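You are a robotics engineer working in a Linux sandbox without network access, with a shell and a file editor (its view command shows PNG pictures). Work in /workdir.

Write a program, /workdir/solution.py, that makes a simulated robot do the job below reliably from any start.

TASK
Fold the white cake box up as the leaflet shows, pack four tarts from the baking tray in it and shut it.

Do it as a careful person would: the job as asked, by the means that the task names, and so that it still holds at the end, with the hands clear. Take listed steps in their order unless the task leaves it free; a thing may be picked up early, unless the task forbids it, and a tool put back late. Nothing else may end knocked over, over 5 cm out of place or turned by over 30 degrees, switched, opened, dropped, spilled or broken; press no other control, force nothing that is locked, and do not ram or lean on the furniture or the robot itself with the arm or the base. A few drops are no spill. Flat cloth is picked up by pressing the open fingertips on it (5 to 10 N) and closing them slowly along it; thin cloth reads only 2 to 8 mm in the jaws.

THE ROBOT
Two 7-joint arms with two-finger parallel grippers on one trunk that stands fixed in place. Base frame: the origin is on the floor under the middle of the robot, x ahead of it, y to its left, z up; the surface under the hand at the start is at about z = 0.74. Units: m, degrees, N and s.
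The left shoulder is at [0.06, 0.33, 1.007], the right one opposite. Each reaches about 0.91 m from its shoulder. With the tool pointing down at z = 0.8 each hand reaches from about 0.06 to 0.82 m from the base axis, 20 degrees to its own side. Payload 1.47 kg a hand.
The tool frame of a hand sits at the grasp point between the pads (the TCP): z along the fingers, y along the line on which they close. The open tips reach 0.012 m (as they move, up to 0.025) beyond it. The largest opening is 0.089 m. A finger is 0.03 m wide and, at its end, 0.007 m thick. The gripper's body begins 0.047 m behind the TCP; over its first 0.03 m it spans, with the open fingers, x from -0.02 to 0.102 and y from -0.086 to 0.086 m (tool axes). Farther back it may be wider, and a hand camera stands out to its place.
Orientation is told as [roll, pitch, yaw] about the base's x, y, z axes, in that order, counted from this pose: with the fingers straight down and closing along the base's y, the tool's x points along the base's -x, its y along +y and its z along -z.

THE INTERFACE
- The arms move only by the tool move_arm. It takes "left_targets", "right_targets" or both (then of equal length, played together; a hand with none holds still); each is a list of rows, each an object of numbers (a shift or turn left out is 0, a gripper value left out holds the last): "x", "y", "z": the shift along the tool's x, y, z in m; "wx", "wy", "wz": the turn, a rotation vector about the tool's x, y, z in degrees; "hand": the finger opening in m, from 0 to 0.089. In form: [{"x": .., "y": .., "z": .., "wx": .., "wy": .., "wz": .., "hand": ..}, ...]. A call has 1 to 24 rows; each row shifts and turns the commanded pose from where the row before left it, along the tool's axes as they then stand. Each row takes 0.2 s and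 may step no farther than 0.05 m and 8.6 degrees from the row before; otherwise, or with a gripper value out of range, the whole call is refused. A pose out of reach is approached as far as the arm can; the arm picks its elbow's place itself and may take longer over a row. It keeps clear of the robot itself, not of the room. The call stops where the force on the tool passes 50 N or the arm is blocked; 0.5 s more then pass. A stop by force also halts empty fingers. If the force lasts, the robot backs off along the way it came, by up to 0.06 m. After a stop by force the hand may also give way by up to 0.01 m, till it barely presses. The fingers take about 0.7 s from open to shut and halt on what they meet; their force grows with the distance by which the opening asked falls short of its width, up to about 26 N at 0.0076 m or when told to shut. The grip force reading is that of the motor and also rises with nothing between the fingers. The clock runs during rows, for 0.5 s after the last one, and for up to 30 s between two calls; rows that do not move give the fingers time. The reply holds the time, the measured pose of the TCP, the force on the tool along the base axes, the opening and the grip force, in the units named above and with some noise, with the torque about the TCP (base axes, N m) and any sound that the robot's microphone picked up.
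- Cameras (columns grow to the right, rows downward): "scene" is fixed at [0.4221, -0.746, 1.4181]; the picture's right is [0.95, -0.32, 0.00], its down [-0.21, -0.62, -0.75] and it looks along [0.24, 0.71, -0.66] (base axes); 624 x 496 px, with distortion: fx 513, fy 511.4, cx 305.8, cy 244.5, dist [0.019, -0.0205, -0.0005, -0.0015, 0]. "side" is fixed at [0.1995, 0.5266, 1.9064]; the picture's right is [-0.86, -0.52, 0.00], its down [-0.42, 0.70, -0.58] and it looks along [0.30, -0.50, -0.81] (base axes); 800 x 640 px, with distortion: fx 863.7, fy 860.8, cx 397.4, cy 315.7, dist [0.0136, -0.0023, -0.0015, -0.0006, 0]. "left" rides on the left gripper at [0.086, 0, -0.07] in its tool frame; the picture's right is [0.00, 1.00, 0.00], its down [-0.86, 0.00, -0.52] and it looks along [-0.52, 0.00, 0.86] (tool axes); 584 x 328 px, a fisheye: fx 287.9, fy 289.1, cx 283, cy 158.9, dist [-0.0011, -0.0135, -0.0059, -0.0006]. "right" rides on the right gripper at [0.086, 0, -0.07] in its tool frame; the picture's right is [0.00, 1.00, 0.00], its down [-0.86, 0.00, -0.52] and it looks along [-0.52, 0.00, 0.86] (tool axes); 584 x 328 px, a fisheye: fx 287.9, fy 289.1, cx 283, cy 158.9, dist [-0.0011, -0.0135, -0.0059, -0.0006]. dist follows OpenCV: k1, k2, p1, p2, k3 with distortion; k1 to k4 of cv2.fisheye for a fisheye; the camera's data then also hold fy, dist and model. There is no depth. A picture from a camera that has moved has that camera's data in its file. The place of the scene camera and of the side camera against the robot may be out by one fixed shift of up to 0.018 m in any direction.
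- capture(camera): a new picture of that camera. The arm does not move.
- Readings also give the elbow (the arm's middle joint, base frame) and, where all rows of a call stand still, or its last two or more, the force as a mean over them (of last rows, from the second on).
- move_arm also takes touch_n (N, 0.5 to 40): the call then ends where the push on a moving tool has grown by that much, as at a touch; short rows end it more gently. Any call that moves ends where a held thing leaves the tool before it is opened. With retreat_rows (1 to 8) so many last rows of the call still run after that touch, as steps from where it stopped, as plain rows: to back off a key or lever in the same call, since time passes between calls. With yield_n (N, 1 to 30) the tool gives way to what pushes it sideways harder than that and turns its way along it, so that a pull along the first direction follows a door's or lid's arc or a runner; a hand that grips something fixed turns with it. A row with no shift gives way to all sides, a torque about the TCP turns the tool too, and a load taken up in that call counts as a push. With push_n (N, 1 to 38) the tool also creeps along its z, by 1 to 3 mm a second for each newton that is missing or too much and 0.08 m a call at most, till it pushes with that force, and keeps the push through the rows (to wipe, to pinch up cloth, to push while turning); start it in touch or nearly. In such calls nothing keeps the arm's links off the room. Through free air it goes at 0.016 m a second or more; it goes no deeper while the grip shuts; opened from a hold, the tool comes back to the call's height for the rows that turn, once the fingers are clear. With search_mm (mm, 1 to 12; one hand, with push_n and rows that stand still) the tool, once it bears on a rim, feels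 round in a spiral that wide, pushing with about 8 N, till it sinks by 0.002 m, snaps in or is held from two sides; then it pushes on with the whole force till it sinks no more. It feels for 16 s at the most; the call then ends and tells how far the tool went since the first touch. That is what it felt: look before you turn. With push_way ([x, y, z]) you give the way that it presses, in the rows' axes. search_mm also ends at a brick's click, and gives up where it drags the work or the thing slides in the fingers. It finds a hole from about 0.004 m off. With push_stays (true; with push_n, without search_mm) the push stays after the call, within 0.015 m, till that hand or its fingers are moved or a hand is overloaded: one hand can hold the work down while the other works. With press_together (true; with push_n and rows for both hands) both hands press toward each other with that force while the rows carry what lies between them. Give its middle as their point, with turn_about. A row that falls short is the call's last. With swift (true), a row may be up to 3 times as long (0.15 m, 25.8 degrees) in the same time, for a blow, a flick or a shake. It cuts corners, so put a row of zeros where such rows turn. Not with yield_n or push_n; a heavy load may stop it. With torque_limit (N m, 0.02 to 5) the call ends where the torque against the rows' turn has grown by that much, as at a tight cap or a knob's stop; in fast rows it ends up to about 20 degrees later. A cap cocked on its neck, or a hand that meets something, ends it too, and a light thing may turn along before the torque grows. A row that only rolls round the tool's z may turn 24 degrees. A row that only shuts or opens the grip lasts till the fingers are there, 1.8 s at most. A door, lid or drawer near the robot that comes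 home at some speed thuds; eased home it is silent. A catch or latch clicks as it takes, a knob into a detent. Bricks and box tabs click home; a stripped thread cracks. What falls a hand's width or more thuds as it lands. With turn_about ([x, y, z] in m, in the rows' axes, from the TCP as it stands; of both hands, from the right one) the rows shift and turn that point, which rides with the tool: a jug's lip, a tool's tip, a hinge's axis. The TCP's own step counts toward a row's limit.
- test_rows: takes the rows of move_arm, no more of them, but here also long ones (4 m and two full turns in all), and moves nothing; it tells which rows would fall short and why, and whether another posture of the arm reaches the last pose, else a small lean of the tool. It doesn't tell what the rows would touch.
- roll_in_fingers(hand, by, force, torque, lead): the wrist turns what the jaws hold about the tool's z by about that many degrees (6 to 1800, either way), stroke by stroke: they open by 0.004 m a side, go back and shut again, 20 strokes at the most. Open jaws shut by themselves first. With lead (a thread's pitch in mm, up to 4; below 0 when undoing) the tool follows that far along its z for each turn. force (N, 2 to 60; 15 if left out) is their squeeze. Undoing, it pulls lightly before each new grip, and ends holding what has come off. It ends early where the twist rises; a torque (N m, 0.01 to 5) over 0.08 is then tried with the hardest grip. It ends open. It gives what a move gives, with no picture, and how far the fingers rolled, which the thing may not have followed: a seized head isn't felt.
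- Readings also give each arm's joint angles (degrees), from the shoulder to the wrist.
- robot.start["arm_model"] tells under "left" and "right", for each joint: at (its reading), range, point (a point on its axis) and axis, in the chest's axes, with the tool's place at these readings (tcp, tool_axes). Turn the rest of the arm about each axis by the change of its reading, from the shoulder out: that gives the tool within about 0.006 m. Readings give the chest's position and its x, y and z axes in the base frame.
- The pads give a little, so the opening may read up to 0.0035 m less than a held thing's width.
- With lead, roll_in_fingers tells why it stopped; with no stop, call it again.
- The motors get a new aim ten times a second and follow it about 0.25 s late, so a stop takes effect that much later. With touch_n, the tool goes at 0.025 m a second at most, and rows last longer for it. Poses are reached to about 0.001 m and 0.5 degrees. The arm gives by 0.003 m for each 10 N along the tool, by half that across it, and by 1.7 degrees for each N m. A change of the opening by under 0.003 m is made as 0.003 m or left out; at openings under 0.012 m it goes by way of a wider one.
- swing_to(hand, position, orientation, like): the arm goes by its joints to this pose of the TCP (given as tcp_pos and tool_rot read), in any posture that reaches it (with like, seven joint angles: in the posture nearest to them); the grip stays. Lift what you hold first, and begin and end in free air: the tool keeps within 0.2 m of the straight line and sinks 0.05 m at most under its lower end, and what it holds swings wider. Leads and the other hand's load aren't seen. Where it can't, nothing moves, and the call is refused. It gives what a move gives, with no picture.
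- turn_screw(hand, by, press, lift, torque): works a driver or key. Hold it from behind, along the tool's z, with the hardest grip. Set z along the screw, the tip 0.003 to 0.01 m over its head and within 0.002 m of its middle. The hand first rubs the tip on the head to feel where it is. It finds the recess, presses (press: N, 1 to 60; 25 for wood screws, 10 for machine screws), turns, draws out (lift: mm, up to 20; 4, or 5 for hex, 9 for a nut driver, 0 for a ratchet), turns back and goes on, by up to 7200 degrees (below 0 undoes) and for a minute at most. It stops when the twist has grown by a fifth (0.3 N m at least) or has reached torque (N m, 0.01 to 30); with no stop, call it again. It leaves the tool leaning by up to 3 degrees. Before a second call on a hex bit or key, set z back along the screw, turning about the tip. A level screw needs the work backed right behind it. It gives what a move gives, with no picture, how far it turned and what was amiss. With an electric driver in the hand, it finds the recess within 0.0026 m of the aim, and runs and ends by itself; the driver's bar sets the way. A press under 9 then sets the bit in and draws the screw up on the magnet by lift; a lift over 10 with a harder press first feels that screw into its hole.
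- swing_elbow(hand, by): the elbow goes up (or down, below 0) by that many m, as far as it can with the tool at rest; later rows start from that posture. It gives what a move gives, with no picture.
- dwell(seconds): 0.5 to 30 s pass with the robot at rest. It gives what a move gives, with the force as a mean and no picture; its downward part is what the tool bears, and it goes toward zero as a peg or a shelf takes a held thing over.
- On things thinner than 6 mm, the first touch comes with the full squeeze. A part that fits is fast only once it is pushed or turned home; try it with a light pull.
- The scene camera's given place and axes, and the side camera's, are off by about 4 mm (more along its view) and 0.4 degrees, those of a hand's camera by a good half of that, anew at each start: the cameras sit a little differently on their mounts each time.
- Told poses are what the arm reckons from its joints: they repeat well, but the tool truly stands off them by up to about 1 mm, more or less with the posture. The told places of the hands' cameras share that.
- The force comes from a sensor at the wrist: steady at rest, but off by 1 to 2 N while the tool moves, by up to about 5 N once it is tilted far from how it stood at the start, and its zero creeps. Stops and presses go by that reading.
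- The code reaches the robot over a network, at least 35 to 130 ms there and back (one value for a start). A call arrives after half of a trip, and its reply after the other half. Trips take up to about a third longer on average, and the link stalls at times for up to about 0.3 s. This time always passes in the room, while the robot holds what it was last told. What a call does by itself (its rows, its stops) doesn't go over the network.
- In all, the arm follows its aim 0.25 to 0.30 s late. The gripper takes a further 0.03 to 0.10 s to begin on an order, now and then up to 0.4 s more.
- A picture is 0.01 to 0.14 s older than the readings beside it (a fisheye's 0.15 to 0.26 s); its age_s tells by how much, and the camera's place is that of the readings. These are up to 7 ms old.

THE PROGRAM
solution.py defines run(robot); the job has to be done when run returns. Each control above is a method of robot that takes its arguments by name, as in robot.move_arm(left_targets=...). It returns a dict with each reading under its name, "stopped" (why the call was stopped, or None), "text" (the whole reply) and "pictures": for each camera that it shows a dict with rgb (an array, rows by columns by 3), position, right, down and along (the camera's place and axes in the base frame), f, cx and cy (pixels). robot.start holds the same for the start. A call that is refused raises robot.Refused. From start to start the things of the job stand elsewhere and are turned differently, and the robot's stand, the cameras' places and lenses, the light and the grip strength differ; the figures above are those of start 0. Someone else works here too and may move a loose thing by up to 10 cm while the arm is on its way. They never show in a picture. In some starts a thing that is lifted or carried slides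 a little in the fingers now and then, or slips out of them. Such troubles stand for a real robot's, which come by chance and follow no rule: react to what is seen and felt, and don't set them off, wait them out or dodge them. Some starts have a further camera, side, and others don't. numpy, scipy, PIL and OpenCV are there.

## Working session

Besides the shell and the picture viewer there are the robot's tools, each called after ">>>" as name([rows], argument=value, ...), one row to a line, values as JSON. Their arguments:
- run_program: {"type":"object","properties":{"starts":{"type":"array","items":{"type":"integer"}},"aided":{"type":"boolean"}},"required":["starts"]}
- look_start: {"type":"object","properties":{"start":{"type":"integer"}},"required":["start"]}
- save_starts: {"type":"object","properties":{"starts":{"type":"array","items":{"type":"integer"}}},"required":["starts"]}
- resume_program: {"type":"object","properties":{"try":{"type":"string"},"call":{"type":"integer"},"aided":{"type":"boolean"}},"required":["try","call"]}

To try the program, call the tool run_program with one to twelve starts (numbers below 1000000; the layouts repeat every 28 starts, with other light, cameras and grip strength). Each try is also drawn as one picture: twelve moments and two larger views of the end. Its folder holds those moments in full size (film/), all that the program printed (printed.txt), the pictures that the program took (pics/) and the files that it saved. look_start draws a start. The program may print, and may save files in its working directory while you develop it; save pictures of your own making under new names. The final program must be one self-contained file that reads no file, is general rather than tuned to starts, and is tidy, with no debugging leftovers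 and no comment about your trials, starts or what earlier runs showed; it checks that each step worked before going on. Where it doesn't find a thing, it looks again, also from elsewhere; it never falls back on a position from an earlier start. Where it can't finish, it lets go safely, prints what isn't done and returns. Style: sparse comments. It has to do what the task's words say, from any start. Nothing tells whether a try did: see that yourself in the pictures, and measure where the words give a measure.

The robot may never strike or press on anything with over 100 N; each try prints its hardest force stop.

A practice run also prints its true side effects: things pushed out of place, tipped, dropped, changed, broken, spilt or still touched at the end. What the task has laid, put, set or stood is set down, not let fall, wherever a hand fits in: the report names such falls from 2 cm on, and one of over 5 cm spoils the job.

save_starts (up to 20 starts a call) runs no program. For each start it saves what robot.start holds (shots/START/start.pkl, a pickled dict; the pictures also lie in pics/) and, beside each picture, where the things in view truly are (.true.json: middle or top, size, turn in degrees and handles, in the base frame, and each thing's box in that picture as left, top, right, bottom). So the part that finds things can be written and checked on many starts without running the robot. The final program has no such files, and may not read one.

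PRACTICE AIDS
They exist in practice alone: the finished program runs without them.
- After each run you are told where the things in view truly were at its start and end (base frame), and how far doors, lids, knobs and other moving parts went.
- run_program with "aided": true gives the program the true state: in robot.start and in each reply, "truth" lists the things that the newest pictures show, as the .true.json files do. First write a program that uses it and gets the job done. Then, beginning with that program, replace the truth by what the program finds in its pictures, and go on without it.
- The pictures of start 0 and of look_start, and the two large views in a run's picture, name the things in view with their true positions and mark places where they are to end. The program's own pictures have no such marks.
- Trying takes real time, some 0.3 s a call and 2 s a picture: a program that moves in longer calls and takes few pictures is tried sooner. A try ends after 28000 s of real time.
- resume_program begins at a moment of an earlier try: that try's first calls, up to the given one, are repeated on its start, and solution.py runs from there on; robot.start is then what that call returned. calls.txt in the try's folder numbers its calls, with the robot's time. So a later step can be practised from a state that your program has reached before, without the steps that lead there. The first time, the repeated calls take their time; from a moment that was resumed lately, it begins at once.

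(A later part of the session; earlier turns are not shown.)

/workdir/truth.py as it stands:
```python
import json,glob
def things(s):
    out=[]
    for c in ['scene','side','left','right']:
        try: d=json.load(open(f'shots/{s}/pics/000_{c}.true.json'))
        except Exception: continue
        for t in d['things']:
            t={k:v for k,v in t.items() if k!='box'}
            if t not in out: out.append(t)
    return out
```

```bash
cd /workdir && cat src/f_fold.py
```

```text
class Folder(Bench):
    """The folds of the leaflet."""

    def check_folds(self, names, angle, least, most=105):
        """Makes sure that folds which should spring back to this angle have taken."""
        folded = dict.fromkeys(names, angle)
        self.sight.expect(folded)
        self.locate(dict.fromkeys(names, (0, most)))
        if min(self.sight.state[name] for name in names) < least:
            raise Failure('the fold did not take')
        self.sight.expect(folded)

    def lift_edge(self, crease):
        """Lifts a flat side by pressing a pad against its edge; crease's x points at the edge."""
        arms, width, force = self.arms, 80.0, 13
        axes = crease.attitude(90 - crease.yaw + self.box.yaw, 3.3)
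        above = Pose(crease.world([WALL + 6 - width / 2, 0, 9]), axes, width)
        arms.fly({RIGHT: [above.shifted(UP * (arms.aim[RIGHT].tip[2] - above.tip[2])), above]}, 25)
        arms.touch(RIGHT, -15 * UP)
        note('table', self)
        low = arms.aim[RIGHT].tip[2]
        arms.push(RIGHT, force, -crease.axes[:, 0], -0.7 * UP, still=7)
        note('edge', self)
        angle = 0.0
        for _ in range(10):
            sweep = 10 if angle < 5 else min(16, 48 - angle)
            middle = angle + sweep / 2
            along = crease.axes @ [-sin(middle), 0, cos(middle)] * np.radians(sweep) * WALL
            inward = crease.axes @ [-cos(middle), 0, -sin(middle)]
            if not arms.push(RIGHT, force, inward, along, carrying=True):
                arms.push(RIGHT, force, inward, still=5)
            angle = np.degrees(np.arcsin(np.clip((arms.aim[RIGHT].tip[2] - low) / WALL, 0, 1)))
            if -arms.force(RIGHT) @ inward < 0.3 * force or angle > 45:
                break
        note('lift', self)

    def fold_side(self, side):
        arms, name = self.arms, ('side', side)

        def crease():
            return self.box.at(side * HALF_X, 22, 90 - 90 * side)

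        def pose(out, z):
            return Pose(crease().world([out, 0, z]), self.box.attitude(90, 10, 90 - 90 * side))

        self.place_blank(3)
        self.approach(lambda: {LEFT: self.holder(LEFT, -45 * side, 0), RIGHT: pose(20, CLEAR)},
                      loose={name: (0, 90)} if name in self.sight.slack else None)
        self.hold_down(LEFT, 32, 4 * crease().axes[:, 0])
        self.sight.track()
        if self.sight.state[name] < 14:
            self.lift_edge(crease())
            arms.fly({RIGHT: [arms.aim[RIGHT].shifted(crease().axes @ [30, 0, 0])]}, 8)
            arms.fly({RIGHT: [arms.aim[RIGHT].shifted(35 * UP), pose(50, CLEAR)]}, 25)
            self.sight.expect({name: 22})
            if self.sight.track({name: (0, 45)}) and self.sight.state[name] < 8:
                raise Failure('the edge slipped off the finger')
        arms.fly({RIGHT: [pose(60, 50), pose(58, 3)]}, 20)
        arms.move({RIGHT: [pose(*p) for p in ((50, 3), (40, 18), (25, 26), (-5, 26), (-19, 25))]}, 6)
        arms.push(RIGHT, 8, -UP, still=5)
        note('over', self)
        arms.fly({RIGHT: [pose(0, 34), pose(25, 40), pose(45, CLEAR)]}, 12)
        self.rise(LEFT)
        self.check_folds([name], 71, 58)

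    def fold_ears(self, end):
        arms = self.arms
        folder, holder = (LEFT, RIGHT) if end < 0 else (RIGHT, LEFT)
        names = [('front ear' if end < 0 else 'back ear', side) for side in SIDES]
        sweep = [(4, 38, 14), (27, 28, 12), (35, 5, 9)]
        sweep += [(28, -18, 7)] if end < 0 else [(30, -25, 7), (17, -38, 7)]

        def pose(side, inward, outward, z):
            return Pose(self.box.world([side * (HALF_X - inward), end * (EAR_Y + outward), z]),
                        self.box.attitude(OUTWARD[folder]))

        self.place_blank(3)
        self.approach(lambda: {holder: self.holder(holder, 0, -50 * end), folder: pose(1, -34, 38, CLEAR)})
        self.hold_down(holder, 15)
        for side in SIDES:
            arms.fly({folder: [pose(side, -34, 38, CLEAR), pose(side, -34, 38, 14)]}, 30)
            arms.move({folder: [pose(side, *p) for p in sweep]}, 8)
            note('ear', self)
            arms.fly({folder: [pose(side, *p) for p in (*sweep[:1:-1], (36, 38, 20), (36, 38, CLEAR))]}, 15)
        self.rise(holder)
        self.check_folds(names, 82 + 7 * end, 35, 96)

    def front_finger(self, out, z, lean=0.0, width=0.0):
        """The left hand at the front crease, told by the inner tip of its outer finger."""
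        middle = [0, -HALF_Y - out + width / 2 * cos(lean), z + width / 2 * sin(lean)]
        return Pose(self.box.world(middle), self.box.attitude(180, lean, -90), width)

    def crease_front(self):
        """Tips the blank onto its front wall, which then stands clear of the table."""
        arms = self.arms

        def grip(z):
            return Pose(self.box.world([HALF_X + z * sin(10), -45, z]), self.box.attitude(90, 10, 0), 36)

        self.place_blank(3)
        self.stand(left=self.parked(LEFT))
        self.approach(lambda: {RIGHT: grip(110)})
        held = self.pinch(RIGHT, grip(16), CARD)
        arc = held.arc(self.box.world([0, -HALF_Y, 0]), self.box.axes[:, 0], 42)
        tipped = arms.move({RIGHT: arc}, carrying=True)
        note('tipped', self)
        if not (tipped and arms.move({RIGHT: arc[::-1] + [held]}, carrying=True)):
            raise Failure('the blank slipped out of the fingers')
        arms.move({RIGHT: [grip(16)]})
        arms.fly({RIGHT: [grip(CLEAR)]}, 25)
        self.stand(left=self.front_finger(110, CLEAR, 0, 80), right=self.holder(RIGHT, 0, 35))
        self.check_folds(['front'], 17, 5, 45)

    def raise_front(self):
        arms, finger = self.arms, self.front_finger
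        if self.sight.state['front'] < 5:
            self.crease_front()
        self.place_blank(3)
        self.approach(lambda: {LEFT: finger(110, CLEAR, 0, 80), RIGHT: self.holder(RIGHT, 0, 35)})
        self.hold_down(RIGHT, 20)
        arms.fly({LEFT: [finger(110, 50, 12, 80), finger(101, 6, 26, 80)]}, 12)
        note('rest', self)
        path = ((87, 6, 30), (83, 22, 30), (77, 42, 30), (62, 57, 30), (45, 63, 30), (25, 62, 30), (10, 59, 30),
                (-1, 56, 30))
        for i in (0, 2):
            arms.move({LEFT: [finger(*p, 80) for p in path[i:i + 2 + 2 * i]]}, 5)
            note('up', self)
        arms.fly({LEFT: [finger(75, 60, 30, 80), finger(85, 100, 20, 80)]}, 12)
        self.rise(RIGHT)
        self.check_folds(['front'], 44, 30, 75)

    def square_sides(self):
        """Stands the sides upright by pressing their back ears down, which also pins the box."""

        def pose(x, z, roll):
            return Pose(self.box.world([x, 88, z]), self.box.attitude(90, roll, 0), WIDE)

        self.arms.fly({RIGHT: [pose(8, CLEAR, 9), pose(8, 62, 9)]})
        self.arms.move({RIGHT: [pose(*p) for p in ((8, 48, 9), (-5, 47, 9), (-5, 41, 0), (0, 41, 0))]}, 4)
        self.arms.push(RIGHT, 8, -UP, still=4, push_stays=True)
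        note('pin', self)
        self.sight.expect({('side', side): 90 for side in SIDES})

    def roll_front(self):
        """Rolls the front wall over the ears and squeezes it together."""
        arms, finger = self.arms, self.front_finger
        self.square_sides()
        self.sight.track()
        arms.fly({LEFT: [finger(104, 80, 20), finger(98, 42, 20)]}, 25)
        path = ((84, 46, 20), (62, 64, 20), (35, 79, 15), (8, 85, 5), (-12, 78), (-26, 63), (-40, 46),
                (-40, 30), (-31, 18))
        for i in (0, 3, 6):
            arms.move({LEFT: [finger(*p) for p in path[i:i + 3]]}, 6)
            note('roll', self)
        arms.move({LEFT: [finger(-42, 20), finger(-54, 50, 5)]}, 6)
        arms.fly({LEFT: [finger(-50, 115, 10), finger(70, 105, 25, 66)]}, 25)
        note('off', self)
        self.sight.expect({'front': 48, 'top': 42, 'inner': 30}, 12)
        self.sight.track()
        arms.fly({LEFT: [finger(75, 70, 42, 66), finger(42, 29, 42, 66)]}, 25)
        path = ((15, 34, 42, 66), (1.4, 36, 42, 66), (1.4, 36, 42, 38), (1.4, 36, 20, 37), (1.4, 33, 0, 37),
                (1.4, 19, 0, 32))
        for p in path:
            arms.move({LEFT: [finger(*p)]}, 5, still=1)
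            note('pinch', self)
        # Sides that lean inward would catch under the wall's top and keep the tabs out of their slots.
        self.rise(RIGHT)
        note('freed', self)
        for p in ((3, 9, -5, 25), (3, 11, -5, 20)):
            arms.move({LEFT: [finger(*p)]}, 5, still=1)
            note('pinch', self)
        for _ in range(3):
            for p in ((1.4, 12, 0, 16), (1.4, 13, 5, 12), (1.4, 13, 8, 8)):
                arms.move({LEFT: [finger(*p)]}, 5, still=1)
                note('pinch', self)
            arms.move({LEFT: [finger(-4, 13)]}, still=4)
            note('shut', self)
            thickness = arms.opening(LEFT)
            if thickness < 12:
                break
            arms.move({LEFT: [finger(3, 13, 0, thickness + 6), finger(3, 9, -5, thickness + 6)]}, 5, still=1)
            note('again', self)
        arms.move({LEFT: [finger(11, 13, 0, 30)]}, still=1)
        self.rise(LEFT)
        if not 7 < thickness < 14:
            raise Failure('the front wall did not roll over')
        self.sight.expect({'front': 89.5, 'top': 86, 'inner': 93}, 1)
        self.sight.expect({(name, side): 89 for name in ('side', 'front ear') for side in SIDES}, 1)

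    def lock_front(self):
        arms, finger = self.arms, self.front_finger
        self.approach(lambda: {LEFT: finger(100, 105, 20), RIGHT: self.over_box(88, CLEAR, 90).opened(WIDE)},
                      loose={'front': (20, 92)})
        if self.sight.state['front'] < 80:
            arms.clicks = 0
            self.roll_front()
        for force in (24, 28, 32):
            self.stand(left=finger(-4, CLEAR))
            self.check_folds(['front'], 89, 80, 92)
            arms.fly({LEFT: [finger(-4, CLEAR), finger(-4, 52)]}, 20)
            arms.touch(LEFT, -12 * UP)
            arms.push(LEFT, force, -UP, arms.relief(LEFT, force), 1, still=4)
            note('press', self)
            self.rise(LEFT)
            if arms.clicks >= 2:
                break
            arms.fly({LEFT: [finger(11, CLEAR, 0, 30)]})
            self.check_folds(['front'], 89, 80, 92)
            self.pinch(LEFT, finger(11, 8, 0, 30), 10)
            arms.move({LEFT: [finger(11, 8, 0, 30)]}, still=1)
        self.rise(*HANDS, height=110)
        self.check_folds(['front'], 89, 84, 92)
        note('locked', self, arms.clicks)
        if arms.clicks < 2:
            raise Failure('the tabs did not click home')
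        self.sight.expect({'front': 89.5}, 0.5)

    def fold_back(self):
        """Takes the tray by its front wall, slides it to the packing place and tips it onto its back wall."""
        arms = self.arms

        def grip(frame, z=14):
            return Pose(frame.world([0, -EAR_Y, z]), frame.attitude(180))

        self.stand(left=self.parked(LEFT))
        self.approach(lambda: {RIGHT: grip(self.box, 110).opened(40)}, 110)
        self.pinch(RIGHT, grip(self.box).opened(40), 10)
        start, goal = self.box, self.free_place(458, -112, (0, 0, 0), 210)
        if not arms.move({RIGHT: [grip(start).toward(grip(goal), 0.5), grip(goal)]}, 15, carrying=True):
            raise Failure('the box slipped out of the fingers')
        self.sight.state.update(x=goal.origin[0], y=goal.origin[1], yaw=goal.yaw)
        self.sight.expect({'back': 28})
        arc = grip(goal).arc(goal.world([0, HALF_Y, 0]), goal.axes[:, 0], -90)
        if not arms.move({RIGHT: arc + arc[::-1] + [grip(goal)]}, carrying=True):
            raise Failure('the box slipped out of the fingers')
        arms.move({RIGHT: [grip(goal).opened(40)]})
        self.stand(150, right=Pose(goal.world([-60, 130, 200]), goal.attitude(180)))
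        self.check_folds(['back'], 28, 18, 60)

    @property
    def lid_slope(self):
        return self.sight.state['back'] + self.sight.state['lid']

    def on_lid(self, x, along):
        """A point on the open lid, measured from the back crease."""
        return self.lid_point(x, along - WALL, 0, self.sight.state['back'], self.sight.state['lid'])

    def lid_point(self, x, along, depth, back, lid):
        """A point measured from the lid's hinge, with back wall and lid folded by these angles."""
        slope = back + lid
        y = HALF_Y + WALL * cos(back) + along * cos(slope) - depth * sin(slope)
        z = CARD / 2 + WALL * sin(back) + along * sin(slope) + depth * cos(slope)
        return self.box.world([x, y, z])

    def bend(self, grip, pivot, axis, angle, back):
        """Pinches a panel of the lid and turns it about its crease."""
        arms = self.arms
        arms.fly({RIGHT: [grip.shifted(-back * grip.axes[:, 2])]})
        arc = self.pinch(RIGHT, grip, CARD).arc(pivot, axis, angle)
        arms.move({RIGHT: arc})
        note('bent', self)
        arms.move({RIGHT: [arc[-5], arc[-9], arc[-9].opened(26)]})
        arms.fly({RIGHT: [arms.aim[RIGHT].shifted(-back * arms.aim[RIGHT].axes[:, 2])]})

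    def fold_lid_edges(self):
        state = self.sight.state
        self.approach(lambda: {LEFT: self.holder(LEFT, 0, -35),
                               RIGHT: Pose(self.box.world([-60, 200, 220]), self.box.attitude(180))},
                      loose={'back': (9, 60)})
        self.hold_down(LEFT, 20)
        self.sight.track()
        axes = self.box.attitude(180, 90 - self.lid_slope, 90)
        self.arms.fly({RIGHT: [Pose(self.on_lid(0, 290) + 60 * UP, axes, 60)]})
        for side in SIDES:
            if state['wing', side] < 25:
                self.bend(Pose(self.on_lid(side * (WING_X + 24), 168), axes, 60),
                          self.on_lid(side * WING_X, 168), axes[:, 2], side * 100, 100)
                self.sight.expect({('wing', side): 49})
        if state['flap'] < 25:
            self.bend(Pose(self.on_lid(0, 216), axes, 70), self.on_lid(0, 206), self.box.axes[:, 0], 105, 55)
            self.sight.expect({'flap': 52})
        self.rise(LEFT)
        self.stand(200, right=self.over_box(250, 200, 90))
        self.check_folds(['flap', *WINGS], 50, 25, 75)

    def crease_wings(self):
        """Presses the wings flat on the lid, so that they spring back no farther than upright."""
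        arms = self.arms

        def holder(y, z):
            return Pose(self.box.world([0, y, z]), self.box.attitude(180, 20, -90))

        def pose(side, out, z):
            axes = turn(self.box.axes[:, 0], -15) @ self.box.attitude(90, 10, 90 - 90 * side)
            return Pose(self.box.world([side * (WING_X + out), 252, z + 4]), axes)

        self.approach(lambda: {LEFT: holder(150, 125), RIGHT: pose(1, 55, 190)}, 125, {'back': (0, 60)})
        _, y, z = self.box.local(self.on_lid(0, 103))
        arms.fly({LEFT: [holder(y - 8, z + 20)]}, 20)
        arms.move({LEFT: [holder(y, z + 4), holder(188, z / 2 + 8), holder(190, 13)]}, 8)
        self.hold_down(LEFT, 24)
        for side in SIDES:
            arms.fly({RIGHT: [pose(side, 50, 75), pose(side, 45, 15)]}, 25)
            arms.move({RIGHT: [pose(side, *p) for p in ((25, 16), (5, 20), (-10, 21), (-23, 16))]}, 6)
            note('wing', self)
            arms.push(RIGHT, 11, -UP, still=10)
            note('over', self)
            arms.fly({RIGHT: [pose(side, -15, 34), pose(side, 0, 75)]}, 12)
        arms.fly({RIGHT: [pose(-1, 55, 75), pose(-1, 55, 200)]})
        arms.move({LEFT: [holder(188, z / 2 + 20), holder(y, z + 20), holder(y - 15, z + 45)]}, 6)
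        self.stand(150, left=self.over_box(0, 170, 180))
        self.sight.expect(dict.fromkeys(WINGS, 91))
        self.locate({'back': (0, 60)})
        self.check_folds(WINGS, 91, 76)
        self.sight.expect(dict.fromkeys(WINGS, 91), 1)
        note('creased', self)
```

```bash
cd /workdir && cat src/g_pack.py src/h_run.py src/dev.py; cat L; cat tt.py
```

```text
class Packer(Folder):
    """Packing the tarts and shutting the lid."""

    lid_moved = False

    def tart_attitude(self, tart, others):
        """Tool axes with which the open fingers have most room beside this tart."""

        def room(camera):
            corners = Frame(tart, camera).world([(x, y, 0) for x in (-15, 0, 15) for y in (-38, 38)])
            gaps = [distance(c, other) - TART / 2 for c in corners for other in others
                    if distance(other, tart) > 20]
            gaps += [abs(max(abs(self.box.local(c)[:2])) - HALF_X) - 4
                     if self.in_box(c) == self.in_box(tart) else -9 for c in corners]
            return min(8, *gaps) - abs(camera - 225) / 100 - lean * abs(sin(camera - toward)) / 2

        lean = np.clip((distance(tart, SHOULDER[LEFT]) - 690) / 4, 0, 28)
        toward = bearing(SHOULDER[LEFT] - tart)
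        camera = max(range(150, 316, 15), key=room)
        return attitude(camera, lean, toward), attitude(camera)

    def holds_tart(self):
        view, pose = self.sight.views([LEFT])[0], self.arms.measured(LEFT)
        spots = table_grid(pose.tip + 8 * UP, 6, 2.5)
        red, _, blue = np.median(lookup(view.rgb, view.project(self.sight.state, spots)), axis=(0, 1)) + 20
        note('holds', self, round(red / blue, 2), self.arms.reading['left_grip_force'])
        return red > 1.4 * blue

    def move_tart(self, tart, slot):
        arms = self.arms
        others = self.tarts
        for _ in range(3):
            axes, _ = self.tart_attitude(tart, others)
            self.stand(left=Pose(tart + 85 * UP, axes, 66))
            others = self.see_tarts()
            aimed, tart = tart, min(others, key=lambda t: distance(t, tart), default=None)
            if tart is None or self.in_box(tart) != self.in_box(aimed):
                return
            if distance(aimed, tart) < 15:
                break
        axes, upright = self.tart_attitude(tart, others)
        grip = Pose(tart + 13 * UP, axes, 66)
        arms.fly({LEFT: [grip.shifted(45 * UP)]}, 20)
        arms.move({LEFT: [grip]}, 5, touch_n=4)
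        note('down', self, self.box.local(tart).round())
        if arms.aim[LEFT].tip[2] > grip.tip[2] + 3:
            return
        arms.move({LEFT: [grip.opened(width) for width in (58, 52, TART_GRIP)]}, still=2)
        grip = grip.opened(TART_GRIP)
        for _ in range(3):
            if arms.opening(LEFT) > TART_GRIP + 2.5:
                arms.move({LEFT: [grip]}, still=2)
        arms.aim[LEFT] = arms.aim[LEFT].opened(TART_GRIP)
        note('took', self, round(arms.opening(LEFT), 1), arms.reading['left_grip_force'])
        seat = Pose(self.box.world(slot) + 12.3 * UP, self.box.attitude(45) @ upright.T @ axes, TART_GRIP)
        gate = Pose(self.box.world([slot[0], -HALF_Y - 70, 32]), seat.axes, TART_GRIP)
        if self.box.local(tart)[1] < -HALF_Y - 60:
            path = [grip.shifted(19 * UP), gate, gate.shifted(34 * UP)]
        else:
            path = [grip.shifted(53 * UP)]
        if arms.move({LEFT: path}, 14, carrying=True) and self.holds_tart():
            before = self.box
            if self.sight.track(span=130):
                seat = Pose(self.box.world(before.local(seat.tip)), self.box.axes @ before.axes.T @ seat.axes, TART_GRIP)
            if arms.move({LEFT: [seat.shifted(54 * UP), seat.shifted(25 * UP)]}, 14, carrying=True):
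                arms.move({LEFT: [seat]}, 5, carrying=True, touch_n=3)
        note('set', self)
        arms.move({LEFT: [arms.aim[LEFT].opened(60)]}, still=1)
        self.rise(LEFT, height=90)

    def pack(self):
        self.stand(150, right=Pose(self.box.world([-60, 200, 230]), self.box.attitude(180)))
        for _ in range(10):
            self.approach(lambda: {LEFT: Pose(self.box.world([0, -10, 135]), self.box.attitude(45), 66)})
            packed = [tart for tart in self.see_tarts() if self.in_box(tart)]
            note('packed', self, [self.box.local(t)[:2].round().tolist() for t in packed])
            free = [slot for slot in SLOTS if all(distance(self.box.world(slot), t) > 11 for t in packed)]
            astray = [t for t in packed if all(distance(self.box.world(slot), t) > 11 for slot in SLOTS)]
            if not free:
                return
            if astray:
                self.tarts = packed
                self.move_tart(astray[0], min(free, key=lambda s: distance(self.box.world(s), astray[0])))
                continue
            self.survey_tarts(len(free))
            if not self.tarts:
                raise Failure('no further tart is to be seen')
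            gate = self.box.world([free[0][0], -HALF_Y - 70, 0])
            self.move_tart(min(self.tarts, key=lambda t: distance(t, gate)), free[0])
        raise Failure('the tarts do not come to stand in their places')

    def lid_pusher(self, back, lid, along=138.0):
        """The right hand behind the lid; a low lid rests with its end on the fingers' side."""
        axes = self.box.attitude(90, 30, 90)
        gap = (LID_LENGTH - along) * np.tan(np.radians(max(0, 60 - back - lid)))
        corner = self.lid_point(0, along, -CARD / 2 - gap, back, lid)
        corner -= axes[:, 2] * max(0, self.table + 24 - corner[2]) / cos(30)
        return Pose(corner + 15 * axes[:, 0], axes)

    def flap_guide(self, lid, flap, depth=20.0, above=0.0, push=0.0):
        """The left hand astride the flap's crease, one finger on the lid and one on the flap."""
        on_lid = self.lid_point(0, LID_LENGTH - 30, -CARD / 2, 90, lid)
        on_flap = self.lid_point(0, LID_LENGTH + depth * cos(flap) + CARD / 2 * sin(flap),
                                 depth * sin(flap) - CARD / 2 * cos(flap), 90, lid)
        span = (on_lid - on_flap) @ self.box.axes
        axes = self.box.attitude(180, bearing(span[1:]), -90)
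        middle = (on_lid + on_flap) / 2 - above * axes[:, 2] + push * self.box.axes[:, 1]
        return Pose(middle, axes, np.linalg.norm(span))

    def back_stop(self, y, z=28.0, lean=0.0):
        axes = self.box.attitude(90, lean, 90)
        return Pose(self.box.world([0, y, z]) + 15 * axes[:, 0], axes)

    def swing_lid(self):
        """Pushes the lid over till its wings have entered the box."""
        arms, pusher = self.arms, self.lid_pusher

        def holder(ahead, z):
            return Pose(self.box.world([0, -EAR_Y - ahead, z]), self.box.attitude(180, 30, -90))

        def behind(y, z):
            return pusher(self.sight.state['back'], self.sight.state['lid']).shifted(self.box.axes @ [0, y, z])

        self.approach(lambda: {LEFT: holder(0, 110), RIGHT: behind(60, 130)}, 135)
        arms.fly({LEFT: [holder(0, 56)], RIGHT: [behind(45, 0)]}, 25)
        arms.touch(LEFT, -15 * UP)
        arms.push(LEFT, 10, -UP, still=3, push_stays=True)
        note('hold', self)
        path = ((15, 0), (30, 0), (45, 1), (60, 3), (72, 8), (82, 12), (89, 18, 130), (90, 28, 115), (90, 40, 95))
        arms.move({RIGHT: [behind(0, 0), *(pusher(*p) for p in path if p[0] + p[1] > self.lid_slope)]}, 10)
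        note('lid', self)
        arms.fly({LEFT: [holder(10, 66), holder(70, 86), holder(70, 175)]}, 25)
        arms.move({RIGHT: [pusher(90, 50, 80), pusher(90, 60, 70)]}, 6)
        note('lid', self)
        self.sight.expect({'back': 90.5}, 1)
        self.sight.expect({'lid': 58})
        self.sight.track({'lid': (45, 70)})

    def tuck_flap(self):
        """Bends the flap in and leads it down behind the front wall while the other hand backs the box."""
        arms, guide, stop = self.arms, self.flap_guide, self.back_stop
        arms.fly({LEFT: [guide(60, 46, above=55), guide(60, 46, above=25)]}, 25)
        arms.move({LEFT: [guide(66, 46)]}, 5)
        note('take', self)
        arms.fly({RIGHT: [arms.aim[RIGHT].shifted(self.box.axes @ [0, 20, 20]), stop(110, 70, 10), stop(100)]}, 25)
        arms.move({RIGHT: [stop(88)]}, 4)
        for lid, flap, push in ((68, 65, 1), (69, 80, 2), (70, 92, 3), (72, 102, 4), (77, 102, 4), (83, 102, 4)):
            arms.move({LEFT: [guide(lid, flap, push=push)], RIGHT: [stop(88 - push)]}, 4)
            note('flap', self)
        for lid, flap, depth, push in ((84, 90, 17, 3), (85, 60, 15, 1), (87, 20, 15, 0)):
            arms.move({LEFT: [guide(lid, flap, depth, push=push)], RIGHT: [stop(86)]}, 4)
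        arms.fly({RIGHT: [stop(120, 60)]}, 15)

    def check_lid(self):
        """Tells whether the lid lies shut; if not, finds how far it has sprung open."""
        sight, loose = self.sight, {'lid': (0, 93), 'back': (0, 90)}
        shut = {'back': 88, 'lid': 92}
        self.stand(260, left=self.over_box(-90, 260, 0), right=self.over_box(100, 260, 180))
        if not sight.track(loose, guesses=[shut, {'back': 43, 'lid': 40}, {'back': 40, 'lid': 10}]):
            self.locate(loose)
        if self.lid_slope < 150:
            return False
        self.stand(left=self.over_box(-110, 130, 0), right=self.over_box(80, 130, 180))
        sight.expect({**shut, 'flap': 87}, 0.5)
        as_shut = sight.track()
        sight.expect(shut)
        at_best = sight.track(loose)
        self.rise(*HANDS, height=240)
        note('checked', self)
        return as_shut > max(0, at_best - 0.05)

    def shut_lid(self):
        arms = self.arms
        if self.lid_moved and self.check_lid():
            return
        self.lid_moved = True
        if self.lid_slope < 150:
            self.swing_lid()
            self.tuck_flap()
        else:
            self.stand(130, right=self.over_box(200, 200, 90), left=self.flap_guide(90.5, 0, 12, above=85))
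        arms.move({LEFT: [self.flap_guide(90.5, 0, 12)]}, 4, touch_n=10)
        arms.push(LEFT, 10, -UP, still=6)
        note('press', self)
        arms.fly({LEFT: [arms.aim[LEFT].shifted(self.box.axes @ [0, -10, 40]),
                         arms.aim[LEFT].shifted(self.box.axes @ [0, -70, 70])]}, 10)
        arms.rest(3)
        if not self.check_lid():
            raise Failure('the lid does not lie shut')
def steps_of(job):
    return [
        ('find the blank', job.look_around),
        ('lay the blank ready', job.calibrate),
        ('fold up the first side', lambda: job.fold_side(1)),
        ('fold up the second side', lambda: job.fold_side(-1)),
        ('fold in the front ears', lambda: job.fold_ears(-1)),
        ('fold in the back ears', lambda: job.fold_ears(1)),
        ('fold up the front wall', job.raise_front),
        ('roll the front wall over and lock it', job.lock_front),
        ('fold up the back wall', job.fold_back),
        ('fold the wings and the flap', job.fold_lid_edges),
        ('crease the wings', job.crease_wings),
        ('pack four tarts', job.pack),
        ('shut the lid', job.shut_lid),
    ]


def attempt(job, name, step, troubles):
    for _ in range(4):
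        try:
            note_step(job, name)
            step()
            return True
        except troubles as trouble:
            print(f'Trouble with "{name}": {trouble}.')
            note_trouble(job)
        try:
            job.let_go()
        except troubles as trouble:
            print(f'Trouble with letting go: {trouble}.')
    return False


def run(robot):
    job = Packer(robot)
    steps = steps_of(job)
    for index, (name, step) in enumerate(steps):
        if not attempt(job, name, step, (Failure, robot.Refused)):
            print('Not done: ' + '; '.join(name for name, _ in steps[index:]) + '.')
            return
    print('The box is folded, holds four tarts and is shut.')
import builtins, pickle, traceback
_LOG = open('log.txt', 'w')
def log(*a):
    builtins.print(*a, file=_LOG, flush=True)
print = log
class Spy:
    def __init__(s, robot):
        s._r = robot; s.T = {}; s.fresh = []; s.n = 0; s.start = robot.start; s.Refused = robot.Refused; s.tarts = []; s.t = 0
        s.eat(robot.start)
    def eat(s, r):
        T = r.get('truth') or []
        s.t = r.get('time', s.t)
        s.tarts = [t for t in T if t['name'] == 'tart'] or s.tarts
        for t in T:
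            n = t['name'].replace('white cake box', '').strip() or 'box'
            s.T[n] = t; s.fresh.append(n)
    def __getattr__(s, name):
        f = getattr(s._r, name)
        def call(**kw):
            r = f(**kw); s.n += 1
            if name != 'capture': s.fresh = []
            s.eat(r)
            if name != 'capture':
                for l in r['text'].split('\n'):
                    if not l.startswith(('left_', 'right_', 'chest', 'time')) and 'joints allow' not in l and 'changed by as much' not in l and 'stops so far' not in l and 'touch' not in l:
                        log('   !', s.n, l[:150].replace('; the commanded pose is now the measured one', ''))
            return r
        return call
SPY = None
_f = lambda v, k='%.1f': '(' + ','.join(k % x for x in v) + ')'
def note(tag, job, *more):
    a = job.arms; B = job.box; s = SPY
    st = ''
    if 'box' in s.fresh:
        b = s.T['box']; d = B.local(1000 * np.array(b['centre']))
        st = 'box' + _f([*d[:2], wrap(b['yaw'] - B.yaw)] + ([b['tilt']] if b['tilt'] > 1 else []), '%.0f') + ' '
    for n in sorted(set(s.fresh)):
        if 'now' in s.T[n] and abs(s.T[n]['now'] - note.last.get(n, 0)) > 1.5:
            note.last[n] = s.T[n]['now']; st += f"{''.join(w[0] for w in n.split())}={s.T[n]['now']:.0f} "
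    hs = []
    for h in HANDS:
        p = a.measured(h).tip; F = a.force(h)
        q = note.hand.get(h)
        if q is None or np.linalg.norm(p - q[0]) > 2.5 or np.linalg.norm(F - q[1]) > 4:
            hs.append(f"{h[0].upper()}{_f(B.local(p), '%.0f')}F{_f(B.axes.T @ F, '%.0f')}" + ('w%.1f' % a.opening(h) if a.opening(h) > 0.5 else ''))
            note.hand[h] = (p, F)
    log(s.n, tag, *hs, st, *more)
note.last = {}; note.hand = {}
_NAMES = {'front': 'front wall', 'top': 'wall top', 'inner': 'inner wall', 'back': 'back wall', 'lid': 'lid', 'flap': 'lid flap'}
for _s, _w in ((1, 'right '), (-1, 'left ')):
    _NAMES.update({('side', _s): _w + 'side', ('front ear', _s): _w + 'front ear', ('back ear', _s): _w + 'back ear', ('wing', _s): _w + 'lid wing'})
FITS = []
def note_fit(sight, views, state, q):
    s = SPY; t = ''
    if 'box' in s.fresh:
        b = s.T['box']; d = Frame([state['x'], state['y'], state['z'] + 1.4], state['yaw']).local(1000 * np.array(b['centre']))
        t = 'err' + _f([*d, wrap(b['yaw'] - state['yaw'])])
    for k, n in _NAMES.items():
        bad = n in s.fresh and abs(state[k] - s.T[n]['now']) > 5
        if bad or abs(state[k] - note_fit.last.get(k, 0)) > 3:
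            note_fit.last[k] = state[k]
            t += f" {''.join(w[0] for w in n.split())}~{state[k]:.0f}" + (f"/{s.T[n]['now']:.0f}" if n in s.fresh else '')
    log(s.n, '  fit q%.2f' % q, _f([state['x'], state['y'], state['yaw']], '%.0f'), t)
    FITS.append((s.n, dict(state), [(v.hand, np.array(v.lens['position']), np.packbits(v.hidden)) for v in views], dict(sight.slack)))
    pickle.dump(FITS, open('fits.pkl', 'wb'))
note_fit.last = {}
STEPS = []
def note_step(job, name):
    log('==', SPY.n, '%.0fs' % SPY.t, name)
    STEPS.append((SPY.n, name, {k: float(v) for k, v in job.sight.state.items()}, dict(job.sight.slack), [t.tolist() for t in job.tarts], job.arms.clicks, {k: float(v) for k, v in job.sight.expected.items()}))
    pickle.dump(STEPS, open('steps.pkl', 'wb'))
class Stop(Exception): pass
def note_trouble(job):
    note('trouble', job); SPY.capture(camera='scene')
    note_trouble.n += 1
    if note_trouble.n >= MAX_TROUBLE: raise Stop
note_trouble.n = 0
def run(robot):
    global SPY
    SPY = Spy(robot)
    if RESUME: SPY.n = RESUME[0]
    job = Packer(SPY)
    steps = steps_of(job)
    if RESUME:
        job.sight.state, job.sight.slack = RESUME[2], RESUME[3]; job.tarts = [np.array(t) for t in RESUME[4]]; job.arms.clicks = RESUME[5]; job.sight.expected = RESUME[6] if RESUME[6:] else {}
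        steps = steps[[n for n, _ in steps].index(RESUME[1]):]
    try:
        for name, step in steps:
            if UNTIL and UNTIL in name: note_step(job, name); break
            if not attempt(job, name, step, (Failure, robot.Refused)):
                log('NOT DONE', name); return
        else: log('DONE', '%.0fs' % SPY.t)
    except Stop: pass
    except Exception: log(traceback.format_exc())
#!/bin/bash
# L [run-prefix] [grep -E pattern]
p=${1:-$(ls /workdir/runs | tail -1 | cut -c1-3)}
if [ -d /workdir/runs/$p ]; then ds=/workdir/runs/$p; else ds=$(ls -d /workdir/runs/$p*); fi
for d in $ds; do echo "#### $(basename $d) $(date +%T) calls $(wc -l < $d/calls.txt)"; grep -E "${2:-.}" $d/log.txt; done
"""collect left pictures with tarts' truth from runs"""
from vt import *
import os
def pics(run):
    d=f'/workdir/runs/{run}'; F=pickle.load(open(d+'/fits.pkl','rb')); st=F[-1][1]
    calls=[l.split() for l in open(d+'/calls.txt')]; caps=[int(c[0]) for c in calls if c[-1]=='capture']
    ps=[p[:-4] for p in sorted(glob.glob(d+'/pics/*.png')) if not os.path.basename(p).startswith('000')]
    assert len(ps)==len(caps),(len(ps),len(caps))
    fitn={f[0] for f in F}
    return st,[(n,p) for n,p in zip(caps,ps) if p.endswith('left') and n+1 not in caps]
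```

```bash
cd /workdir && cat vt.py; cat M; cat O; ls runs | tail -14; ./L 040_start21 'down|took|packed|set|holds' | head -60
```

```text
import glob,json,time,sys,pickle
for f in sorted(glob.glob('/workdir/src/[a-d]_*.py')): exec(open(f).read())
from cam import load
from truth import things
def overlay(view,state,scale=2,reach=3):
    im=cv2.resize(np.ascontiguousarray(view.lens['rgb'][:,:,::-1]),None,fx=scale,fy=scale,interpolation=cv2.INTER_CUBIC)
    h=cv2.resize(view.hidden,None,fx=scale,fy=scale)>0; im[h]=im[h]//2+np.array([60,0,60],np.uint8)
    P=view.project(state,card_shape(state)[0]); T=lambda p:((p+0.5)*scale-0.5)
    for o in np.split(P,PANEL_ENDS[:-1]): cv2.polylines(im,[np.round(T(o)*16).astype(np.int32)],True,(0,0,255),1,cv2.LINE_AA,4)
    e=view.edges(state,reach)
    if e:
        for p,f in zip(e.pixels,e.found): cv2.circle(im,tuple(np.round(T(p)).astype(int).tolist()),2,(0,200,0) if f else (0,255,255),-1)
    return im
def montage(ims,n=2):
    while len(ims)%n: ims=ims+[ims[0]*0]
    cv2.imwrite('/workdir/v/m.png',np.vstack([np.hstack(ims[i:i+n]) for i in range(0,len(ims),n)]))

def flat_state(): return Sight(None).state
def note_fit(*a): pass
_J={}
def get_fit(run,n):
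    d=glob.glob(f'/workdir/runs/{run}*')[0]
    _,st,vs,slack=[f for f in pickle.load(open(d+'/fits.pkl','rb')) if f[0]==n][0]
    if d not in _J: _J[d]={f[:-5]:np.array(json.load(open(f))['position']) for f in sorted(glob.glob(d+'/pics/*.json')) if 'true' not in f}
    views=[]
    for hand,pos,hid in vs:
        c=[p for p,q in _J[d].items() if p.endswith(hand) and np.abs(q-pos).max()<1e-4]
        p=min(c,key=lambda p:abs(int(p.split('/')[-1].split('_')[0])-n))
        v=View(hand,load(p)); v.name=p; v.hidden|=np.unpackbits(hid).reshape(v.size); v.warmth[v.hidden>0]=np.nan; views.append(v)
    return views,st,slack
#!/usr/bin/env python3
import sys,glob,cv2,numpy as np
d=sorted(glob.glob('/workdir/runs/*'))[-1]
a=sys.argv[1:]
if a and a[0].startswith('@'): d=glob.glob('/workdir/runs/'+a[0][1:]+'*')[0]; a=a[1:]
fs=[]
for n in a: fs+=sorted(glob.glob(f'{d}/pics/{n}*.png'))+sorted(glob.glob(f'{d}/{n}*.png'))
ims=[]
for f in fs:
    im=cv2.imread(f); s=584/im.shape[1]; im=cv2.resize(im,None,fx=s,fy=s); cv2.putText(im,f.split('/')[-1],(5,15),0,0.5,(0,0,255)); ims.append(im)
n=2 if len(ims)<5 else 3
while len(ims)%n: ims.append(ims[-1]*0)
rows=[]
for i in range(0,len(ims),n):
    h=max(x.shape[0] for x in ims[i:i+n]); rows.append(np.hstack([np.pad(x,((0,h-x.shape[0]),(0,0),(0,0))) for x in ims[i:i+n]]))
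cv2.imwrite('/workdir/v/m.png',np.vstack(rows))
#!/usr/bin/env python3
"""O run n1 n2...: overlay of the fits logged at these calls"""
import sys; sys.path.insert(0,'/workdir')
from vt import *
ims=[]
for n in sys.argv[2:]:
    views,st,slack=get_fit(sys.argv[1],int(n))
    ims+=[overlay(v,st,1.3) for v in views]
montage(ims)
039_start16
039_start3
039_start5
039_start9
040_start1
040_start10
040_start11
040_start17
040_start18
040_start19
040_start2
040_start21
040_start25
040_start4
#### 040_start21 02:40:15 calls 572
326 packed L(1,-10,134)F(0,-0,0)w65.5 R(-60,200,229)F(0,1,-0) box(-1,0,0)  []
332 down L(-143,-259,28)F(1,-0,1)w65.5 box(-1,0,0)  [-142. -259.    0.]
337 packed L(1,-10,133)F(0,0,0)w65.5 box(-1,-0,0)  []
343 down L(-173,-261,27)F(1,-0,0)w65.5 box(-1,-0,0)  [-174. -261.    0.]
348 packed L(-0,-9,136)F(1,-0,0)w65.5 box(-1,0,0)  []
354 down L(-172,-259,26)F(0,0,0)w65.5 box(-1,0,0)  [-172. -259.    0.]
359 packed L(-1,-10,135)F(1,-0,0)w65.5 box(-1,-0,0)  []
365 down L(-173,-260,26)F(1,-0,1)w65.5 box(-1,-0,0)  [-173. -261.    0.]
370 packed L(1,-10,135)F(1,-0,0)w65.5 box(-1,0,0)  []
376 down L(-173,-260,26)F(0,-0,0)w65.5 box(-1,0,0)  [-173. -260.    0.]
381 packed L(1,-11,134)F(1,-0,0)w65.5 box(-1,-0,0)  []
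387 down L(-174,-261,26)F(0,-0,0)w65.5 box(-1,-0,0)  [-172. -260.    0.]
392 packed L(1,-10,135)F(0,-0,0)w65.5 box(-1,0,0)  []
398 down L(-172,-258,26)F(1,-0,0)w65.5 box(-1,0,0)  [-172. -259.    0.]
403 packed L(0,-10,134)F(0,-0,0)w65.5 box(-1,-0,0)  []
409 down L(-173,-259,25)F(1,-0,1)w65.5 box(-1,-0,0)  [-172. -260.    0.]
414 packed L(0,-10,135)F(0,-0,0)w65.5 box(-1,0,0)  []
420 down L(-174,-259,26)F(0,-0,1)w66.0 box(-1,0,0)  [-173. -259.    0.]
425 packed L(-1,-9,136)F(0,0,0)w65.5 box(-0,0,0)  []
431 down L(-173,-259,25)F(0,0,0)w66.0 box(-0,0,0)  [-173. -259.    0.]
440 packed L(-0,-9,134)F(0,-0,0)w67.2 box(-1,0,0)  []
446 down L(-173,-259,23)F(0,-0,0)w67.2 box(-1,0,0)  [-172. -259.    0.]
451 packed L(1,-11,136)F(0,-0,0)w67.2 box(-1,-0,0)  []
457 down L(-173,-261,13)F(0,-0,0)w67.2 box(-1,-0,0)  [-174. -260.    0.]
458 took box(-1,-0,0)  47.6 3.2
460 holds L(33,-157,66)F(0,0,0)w47.6 box(-1,-0,0)  2.2 2.7
464 set L(33,34,12)F(0,-0,0)w47.6 box(-1,-0,-0) 
470 packed L(0,-10,134)F(0,-0,0)w65.5 box(-1,0,0)  [[33.0, 34.0]]
476 down L(-243,-239,12)F(0,-0,1)w65.5 box(-1,0,0)  [-243. -240.    0.]
477 took box(-1,0,0)  47.1 3.5
479 holds L(-32,-157,65)F(0,0,0)w47.1 box(-1,0,0)  2.16 3.3
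483 set L(-33,35,11)F(0,-0,0)w47.1 box(-1,-0,-0) 
489 packed L(0,-10,135)F(0,-0,0)w66.7 box(-1,0,0)  [[-32.0, 34.0], [34.0, 35.0]]
495 down L(-159,-347,13)F(0,-0,1)w66.7 box(-1,0,0)  [-159. -347.    0.]
496 took box(-1,0,0)  47.1 2.6
499 holds L(33,-157,66)F(0,0,0)w47.1 box(-1,0,0)  2.21 2.2
503 set L(32,-32,12)F(-0,-0,1)w47.1 box(-1,1,-0) 
509 packed L(0,-11,135)F(0,-0,0)w67.2 box(-1,0,0)  [[-32.0, 35.0], [32.0, -32.0], [34.0, 34.0]]
515 down L(-247,-331,14)F(0,0,1)w67.2 box(-1,0,0)  [-248. -329.    0.]
516 took box(-1,0,0)  47.6 2.6
519 holds L(-32,-157,66)F(0,0,0)w47.6 box(-1,0,0)  2.25 2.9
523 set L(-33,-31,12)F(0,-0,0)w47.6 box(-1,0,-0) 
529 packed L(1,-11,134)F(0,0,0)w66.0 box(-1,-0,0)  [[-33.0, 34.0], [32.0, -33.0], [33.0, 34.0], [-32.0, -31.0]]
```

```bash
cd /workdir && ./L 040_start11 | sed -n 1,90p; ./L 040_start2 'down|took|packed|set|holds|Trouble|DONE' | head -60
```

```text
#### 040_start11 02:40:15 calls 171
== 1 1s find the blank
7   fit q0.97 (668,-176,191) err(0.9,-1.5,-0.7,-0.5)
== 11 15s lay the blank ready
16   fit q0.98 (667,-175,190) err(-0.1,0.4,-0.8,-0.4)
18 touch L(189,-446,260)F(-0,-0,-0) R(-3,50,7)F(-0,0,1) box(-0,0,-0)  743.8
21 slid R(211,16,6)F(-3,1,8) box(172,-26,-1)  [-187.   -5.    0.] 0
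24   fit q0.98 (492,-179,189) err(-0.2,0.6,-0.2,0.2)
27   fit q0.99 (493,-181,189) err(0.5,-1.0,-0.2,0.2)
30 touch L(3,-145,7)F(-0,0,0) R(-1,294,7)F(-0,0,1) box(0,-1,0)  743.3
32 slid L(-23,-142,6)F(3,0,7) R(51,289,6)F(-4,0,8) box(1,1,-8)  [-9. -1.  0.] -9
36   fit q1.00 (492,-183,181) err(-0.1,-0.6,0.3,0.3)
42   fit q0.99 (492,-182,181) err(0.1,0.5,0.3,0.2)
== 42 68s fold up the first side
45   fit q0.99 (492,-180,181) err(-0.1,1.8,0.3,0.2)
49 hold L(-45,1,8)F(-2,2,29) R(102,23,78)F(-0,0,0) box(-0,2,0) 
51   fit q0.99 (493,-181,181) err(0.5,1.2,-0.7,0.3)
53 table R(91,22,3)F(-0,0,0)w79.9 box(1,1,0) 
54 edge R(82,22,1)F(14,-1,6)w82.5 box(-0,1,0) 
   ! 55 stopped in row 4 (right hand): the held thing left the tool
   ! 57 stopped in row 4 (right hand): the held thing left the tool
   ! 59 stopped in row 4 (right hand): the held thing left the tool
   ! 61 stopped in row 4 (right hand): the held thing left the tool
   ! 63 stopped in row 4 (right hand): the held thing left the tool
   ! 65 stopped in row 4 (right hand): the held thing left the tool
66 lift R(52,25,3)F(0,-0,2)w79.7 box(-2,2,1) 
70   fit q0.99 (495,-182,182) err(0.3,1.1,-0.7,-0.1)
Trouble with "fold up the first side": the edge slipped off the finger.
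70 trouble R(135,18,77)F(-0,0,0) box(0,1,-0) 
== 75 117s fold up the first side
78   fit q0.99 (485,-169,183) err(0.1,1.2,0.3,-0.1)
81   fit q0.98 (485,-168,183) err(0.1,1.6,0.3,-0.0)
85 hold L(-45,0,7)F(-3,2,29) R(102,22,78)F(-0,0,-0) box(0,2,-0) 
87   fit q0.99 (485,-169,183) err(0.6,1.3,-0.7,0.0)
89 table R(91,22,3)F(-0,0,1)w79.9 box(1,1,0) 
90 edge R(83,22,1)F(13,-1,6)w82.5 box(-0,1,0) 
   ! 91 stopped in row 4 (right hand): the held thing left the tool
   ! 93 stopped in row 4 (right hand): the held thing left the tool
   ! 95 stopped in row 4 (right hand): the held thing left the tool
   ! 97 stopped in row 4 (right hand): the held thing left the tool
   ! 99 stopped in row 4 (right hand): the held thing left the tool
100 lift R(53,23,3)F(0,-0,2)w79.2 box(-2,2,1) 
104   fit q0.98 (487,-169,184) err(0.4,1.5,-0.7,0.1)
Trouble with "fold up the first side": the edge slipped off the finger.
104 trouble R(134,20,77)F(-0,0,-0) box(0,1,0) 
== 109 163s fold up the first side
112   fit q0.96 (477,-158,185) err(0.5,1.4,-0.7,0.3)
115   fit q0.98 (477,-158,185) err(0.6,1.3,-0.7,0.1)
119 hold L(-45,0,7)F(-4,2,30) R(102,21,78)F(-0,0,-0) box(-0,1,0) 
121   fit q0.98 (478,-157,185) err(-0.3,1.6,-0.7,0.2)
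123 table R(91,22,3)F(-0,1,1)w79.9 box(-0,2,0) 
124 edge R(83,22,1)F(13,1,6)w82.7 box(-0,2,0) 
   ! 125 stopped in row 4 (right hand): the held thing left the tool
   ! 127 stopped in row 4 (right hand): the held thing left the tool
   ! 129 stopped in row 4 (right hand): the held thing left the tool
   ! 131 stopped in row 4 (right hand): the held thing left the tool
   ! 133 stopped in row 4 (right hand): the held thing left the tool
134 lift R(57,23,4)F(1,-0,2)w79.2 box(-1,2,1) 
138   fit q0.98 (479,-158,186) err(0.2,1.1,-0.7,0.3)
Trouble with "fold up the first side": the edge slipped off the finger.
138 trouble R(134,20,77)F(-0,0,-0) box(0,1,0) 
== 143 211s fold up the first side
146   fit q0.99 (468,-146,187) err(0.0,1.2,0.3,0.4)
149   fit q0.98 (468,-146,187) err(0.3,1.2,0.3,0.5)
153 hold L(-45,0,7)F(-1,2,30) R(103,22,78)F(-0,1,-0) box(0,1,0) 
155   fit q0.99 (468,-146,186) err(0.5,1.1,-0.7,0.5)
157 table R(91,22,2)F(-0,0,0)w79.9 box(1,1,1) 
158 edge R(83,22,1)F(14,-0,8)w82.5 box(1,1,1) 
   ! 159 stopped in row 3 (right hand): the held thing left the tool
   ! 161 stopped in row 4 (right hand): the held thing left the tool
   ! 163 stopped in row 4 (right hand): the held thing left the tool
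   ! 165 stopped in row 4 (right hand): the held thing left the tool
166 lift R(54,24,4)F(1,2,4)w78.8 box(-1,1,1) 
170   fit q0.99 (470,-146,187) err(0.4,0.7,-0.7,-0.4)
Trouble with "fold up the first side": the edge slipped off the finger.
170 trouble R(135,20,77)F(-0,0,-0) box(0,1,-0) 
#### 040_start2 02:40:15 calls 467
Trouble with "fold up the first side": the edge slipped off the finger.
324 packed L(0,-11,134)F(0,0,0)w65.6 R(-60,198,230)F(-0,-1,-0) box(1,-0,0)  []
330 down L(-126,-245,13)F(-0,-0,0)w65.6 box(1,-0,0)  [-126. -244.    0.]
331 took box(1,-0,0)  47.7 2.9
333 holds L(34,-157,66)F(-0,-0,-0)w47.7 box(1,-0,0)  2.23 2.5
337 set L(34,35,12)F(-0,-0,0)w47.7 box(1,0,0) 
343 packed L(1,-10,135)F(0,-0,0)w65.6 box(1,-0,0)  [[33.0, 36.0]]
349 down L(-91,-326,13)F(-0,-0,0)w65.6 box(1,-0,0)  [ -92. -327.    0.]
350 took box(1,-0,0)  47.7 3.4
352 holds L(-33,-157,66)F(-0,-0,-0)w47.7 box(1,-0,0)  2.39 2.5
356 set L(-33,36,10)F(-0,-0,0)w47.7 box(1,0,0) 
362 packed L(-0,-9,133)F(-0,-1,1)w64.3 box(1,0,0)  [[33.0, 36.0]]
374 down L(-209,-276,14)F(-0,-0,1)w67.5 box(1,0,0)  [-209. -276.    0.]
375 took box(1,0,0)  47.4 3.9
377 holds L(-34,-157,66)F(-0,-0,0)w47.4 box(1,0,0)  2.43 3.7
381 set L(-33,35,36)F(-0,-0,0)w47.4 box(1,-0,0) 
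387 packed L(0,-11,135)F(0,-0,0)w66.6 box(1,-0,0)  [[33.0, 35.0], [-51.0, 31.0]]
393 packed box(1,0,0)  [[33.0, 36.0], [-51.0, 31.0]]
399 packed box(1,-0,0)  [[33.0, 35.0]]
411 down L(-174,-361,12)F(0,-0,0)w66.6 box(1,-0,0)  [-175. -361.    0.]
412 took box(1,-0,0)  47.7 3.2
414 holds L(-33,-157,66)F(-0,-1,0)w47.7 box(1,-0,0)  2.38 3.1
418 set L(-34,37,44)F(-0,-0,4)w47.7 box(1,-0,0) 
424 packed L(-0,-11,136)F(-0,-0,1)w65.6 box(1,-0,0)  [[33.0, 36.0]]
Trouble with "pack four tarts": no further tart is to be seen.
441 packed L(0,-10,134)F(0,-0,0)w66.6 R(-60,200,230)F(-0,-0,-0) box(1,-0,0)  [[33.0, 35.0]]
Trouble with "pack four tarts": no further tart is to be seen.
458 packed L(0,-9,135)F(-0,-0,0)w67.2 box(1,-0,0)  [[33.0, 35.0]]
Trouble with "pack four tarts": no further tart is to be seen.
```

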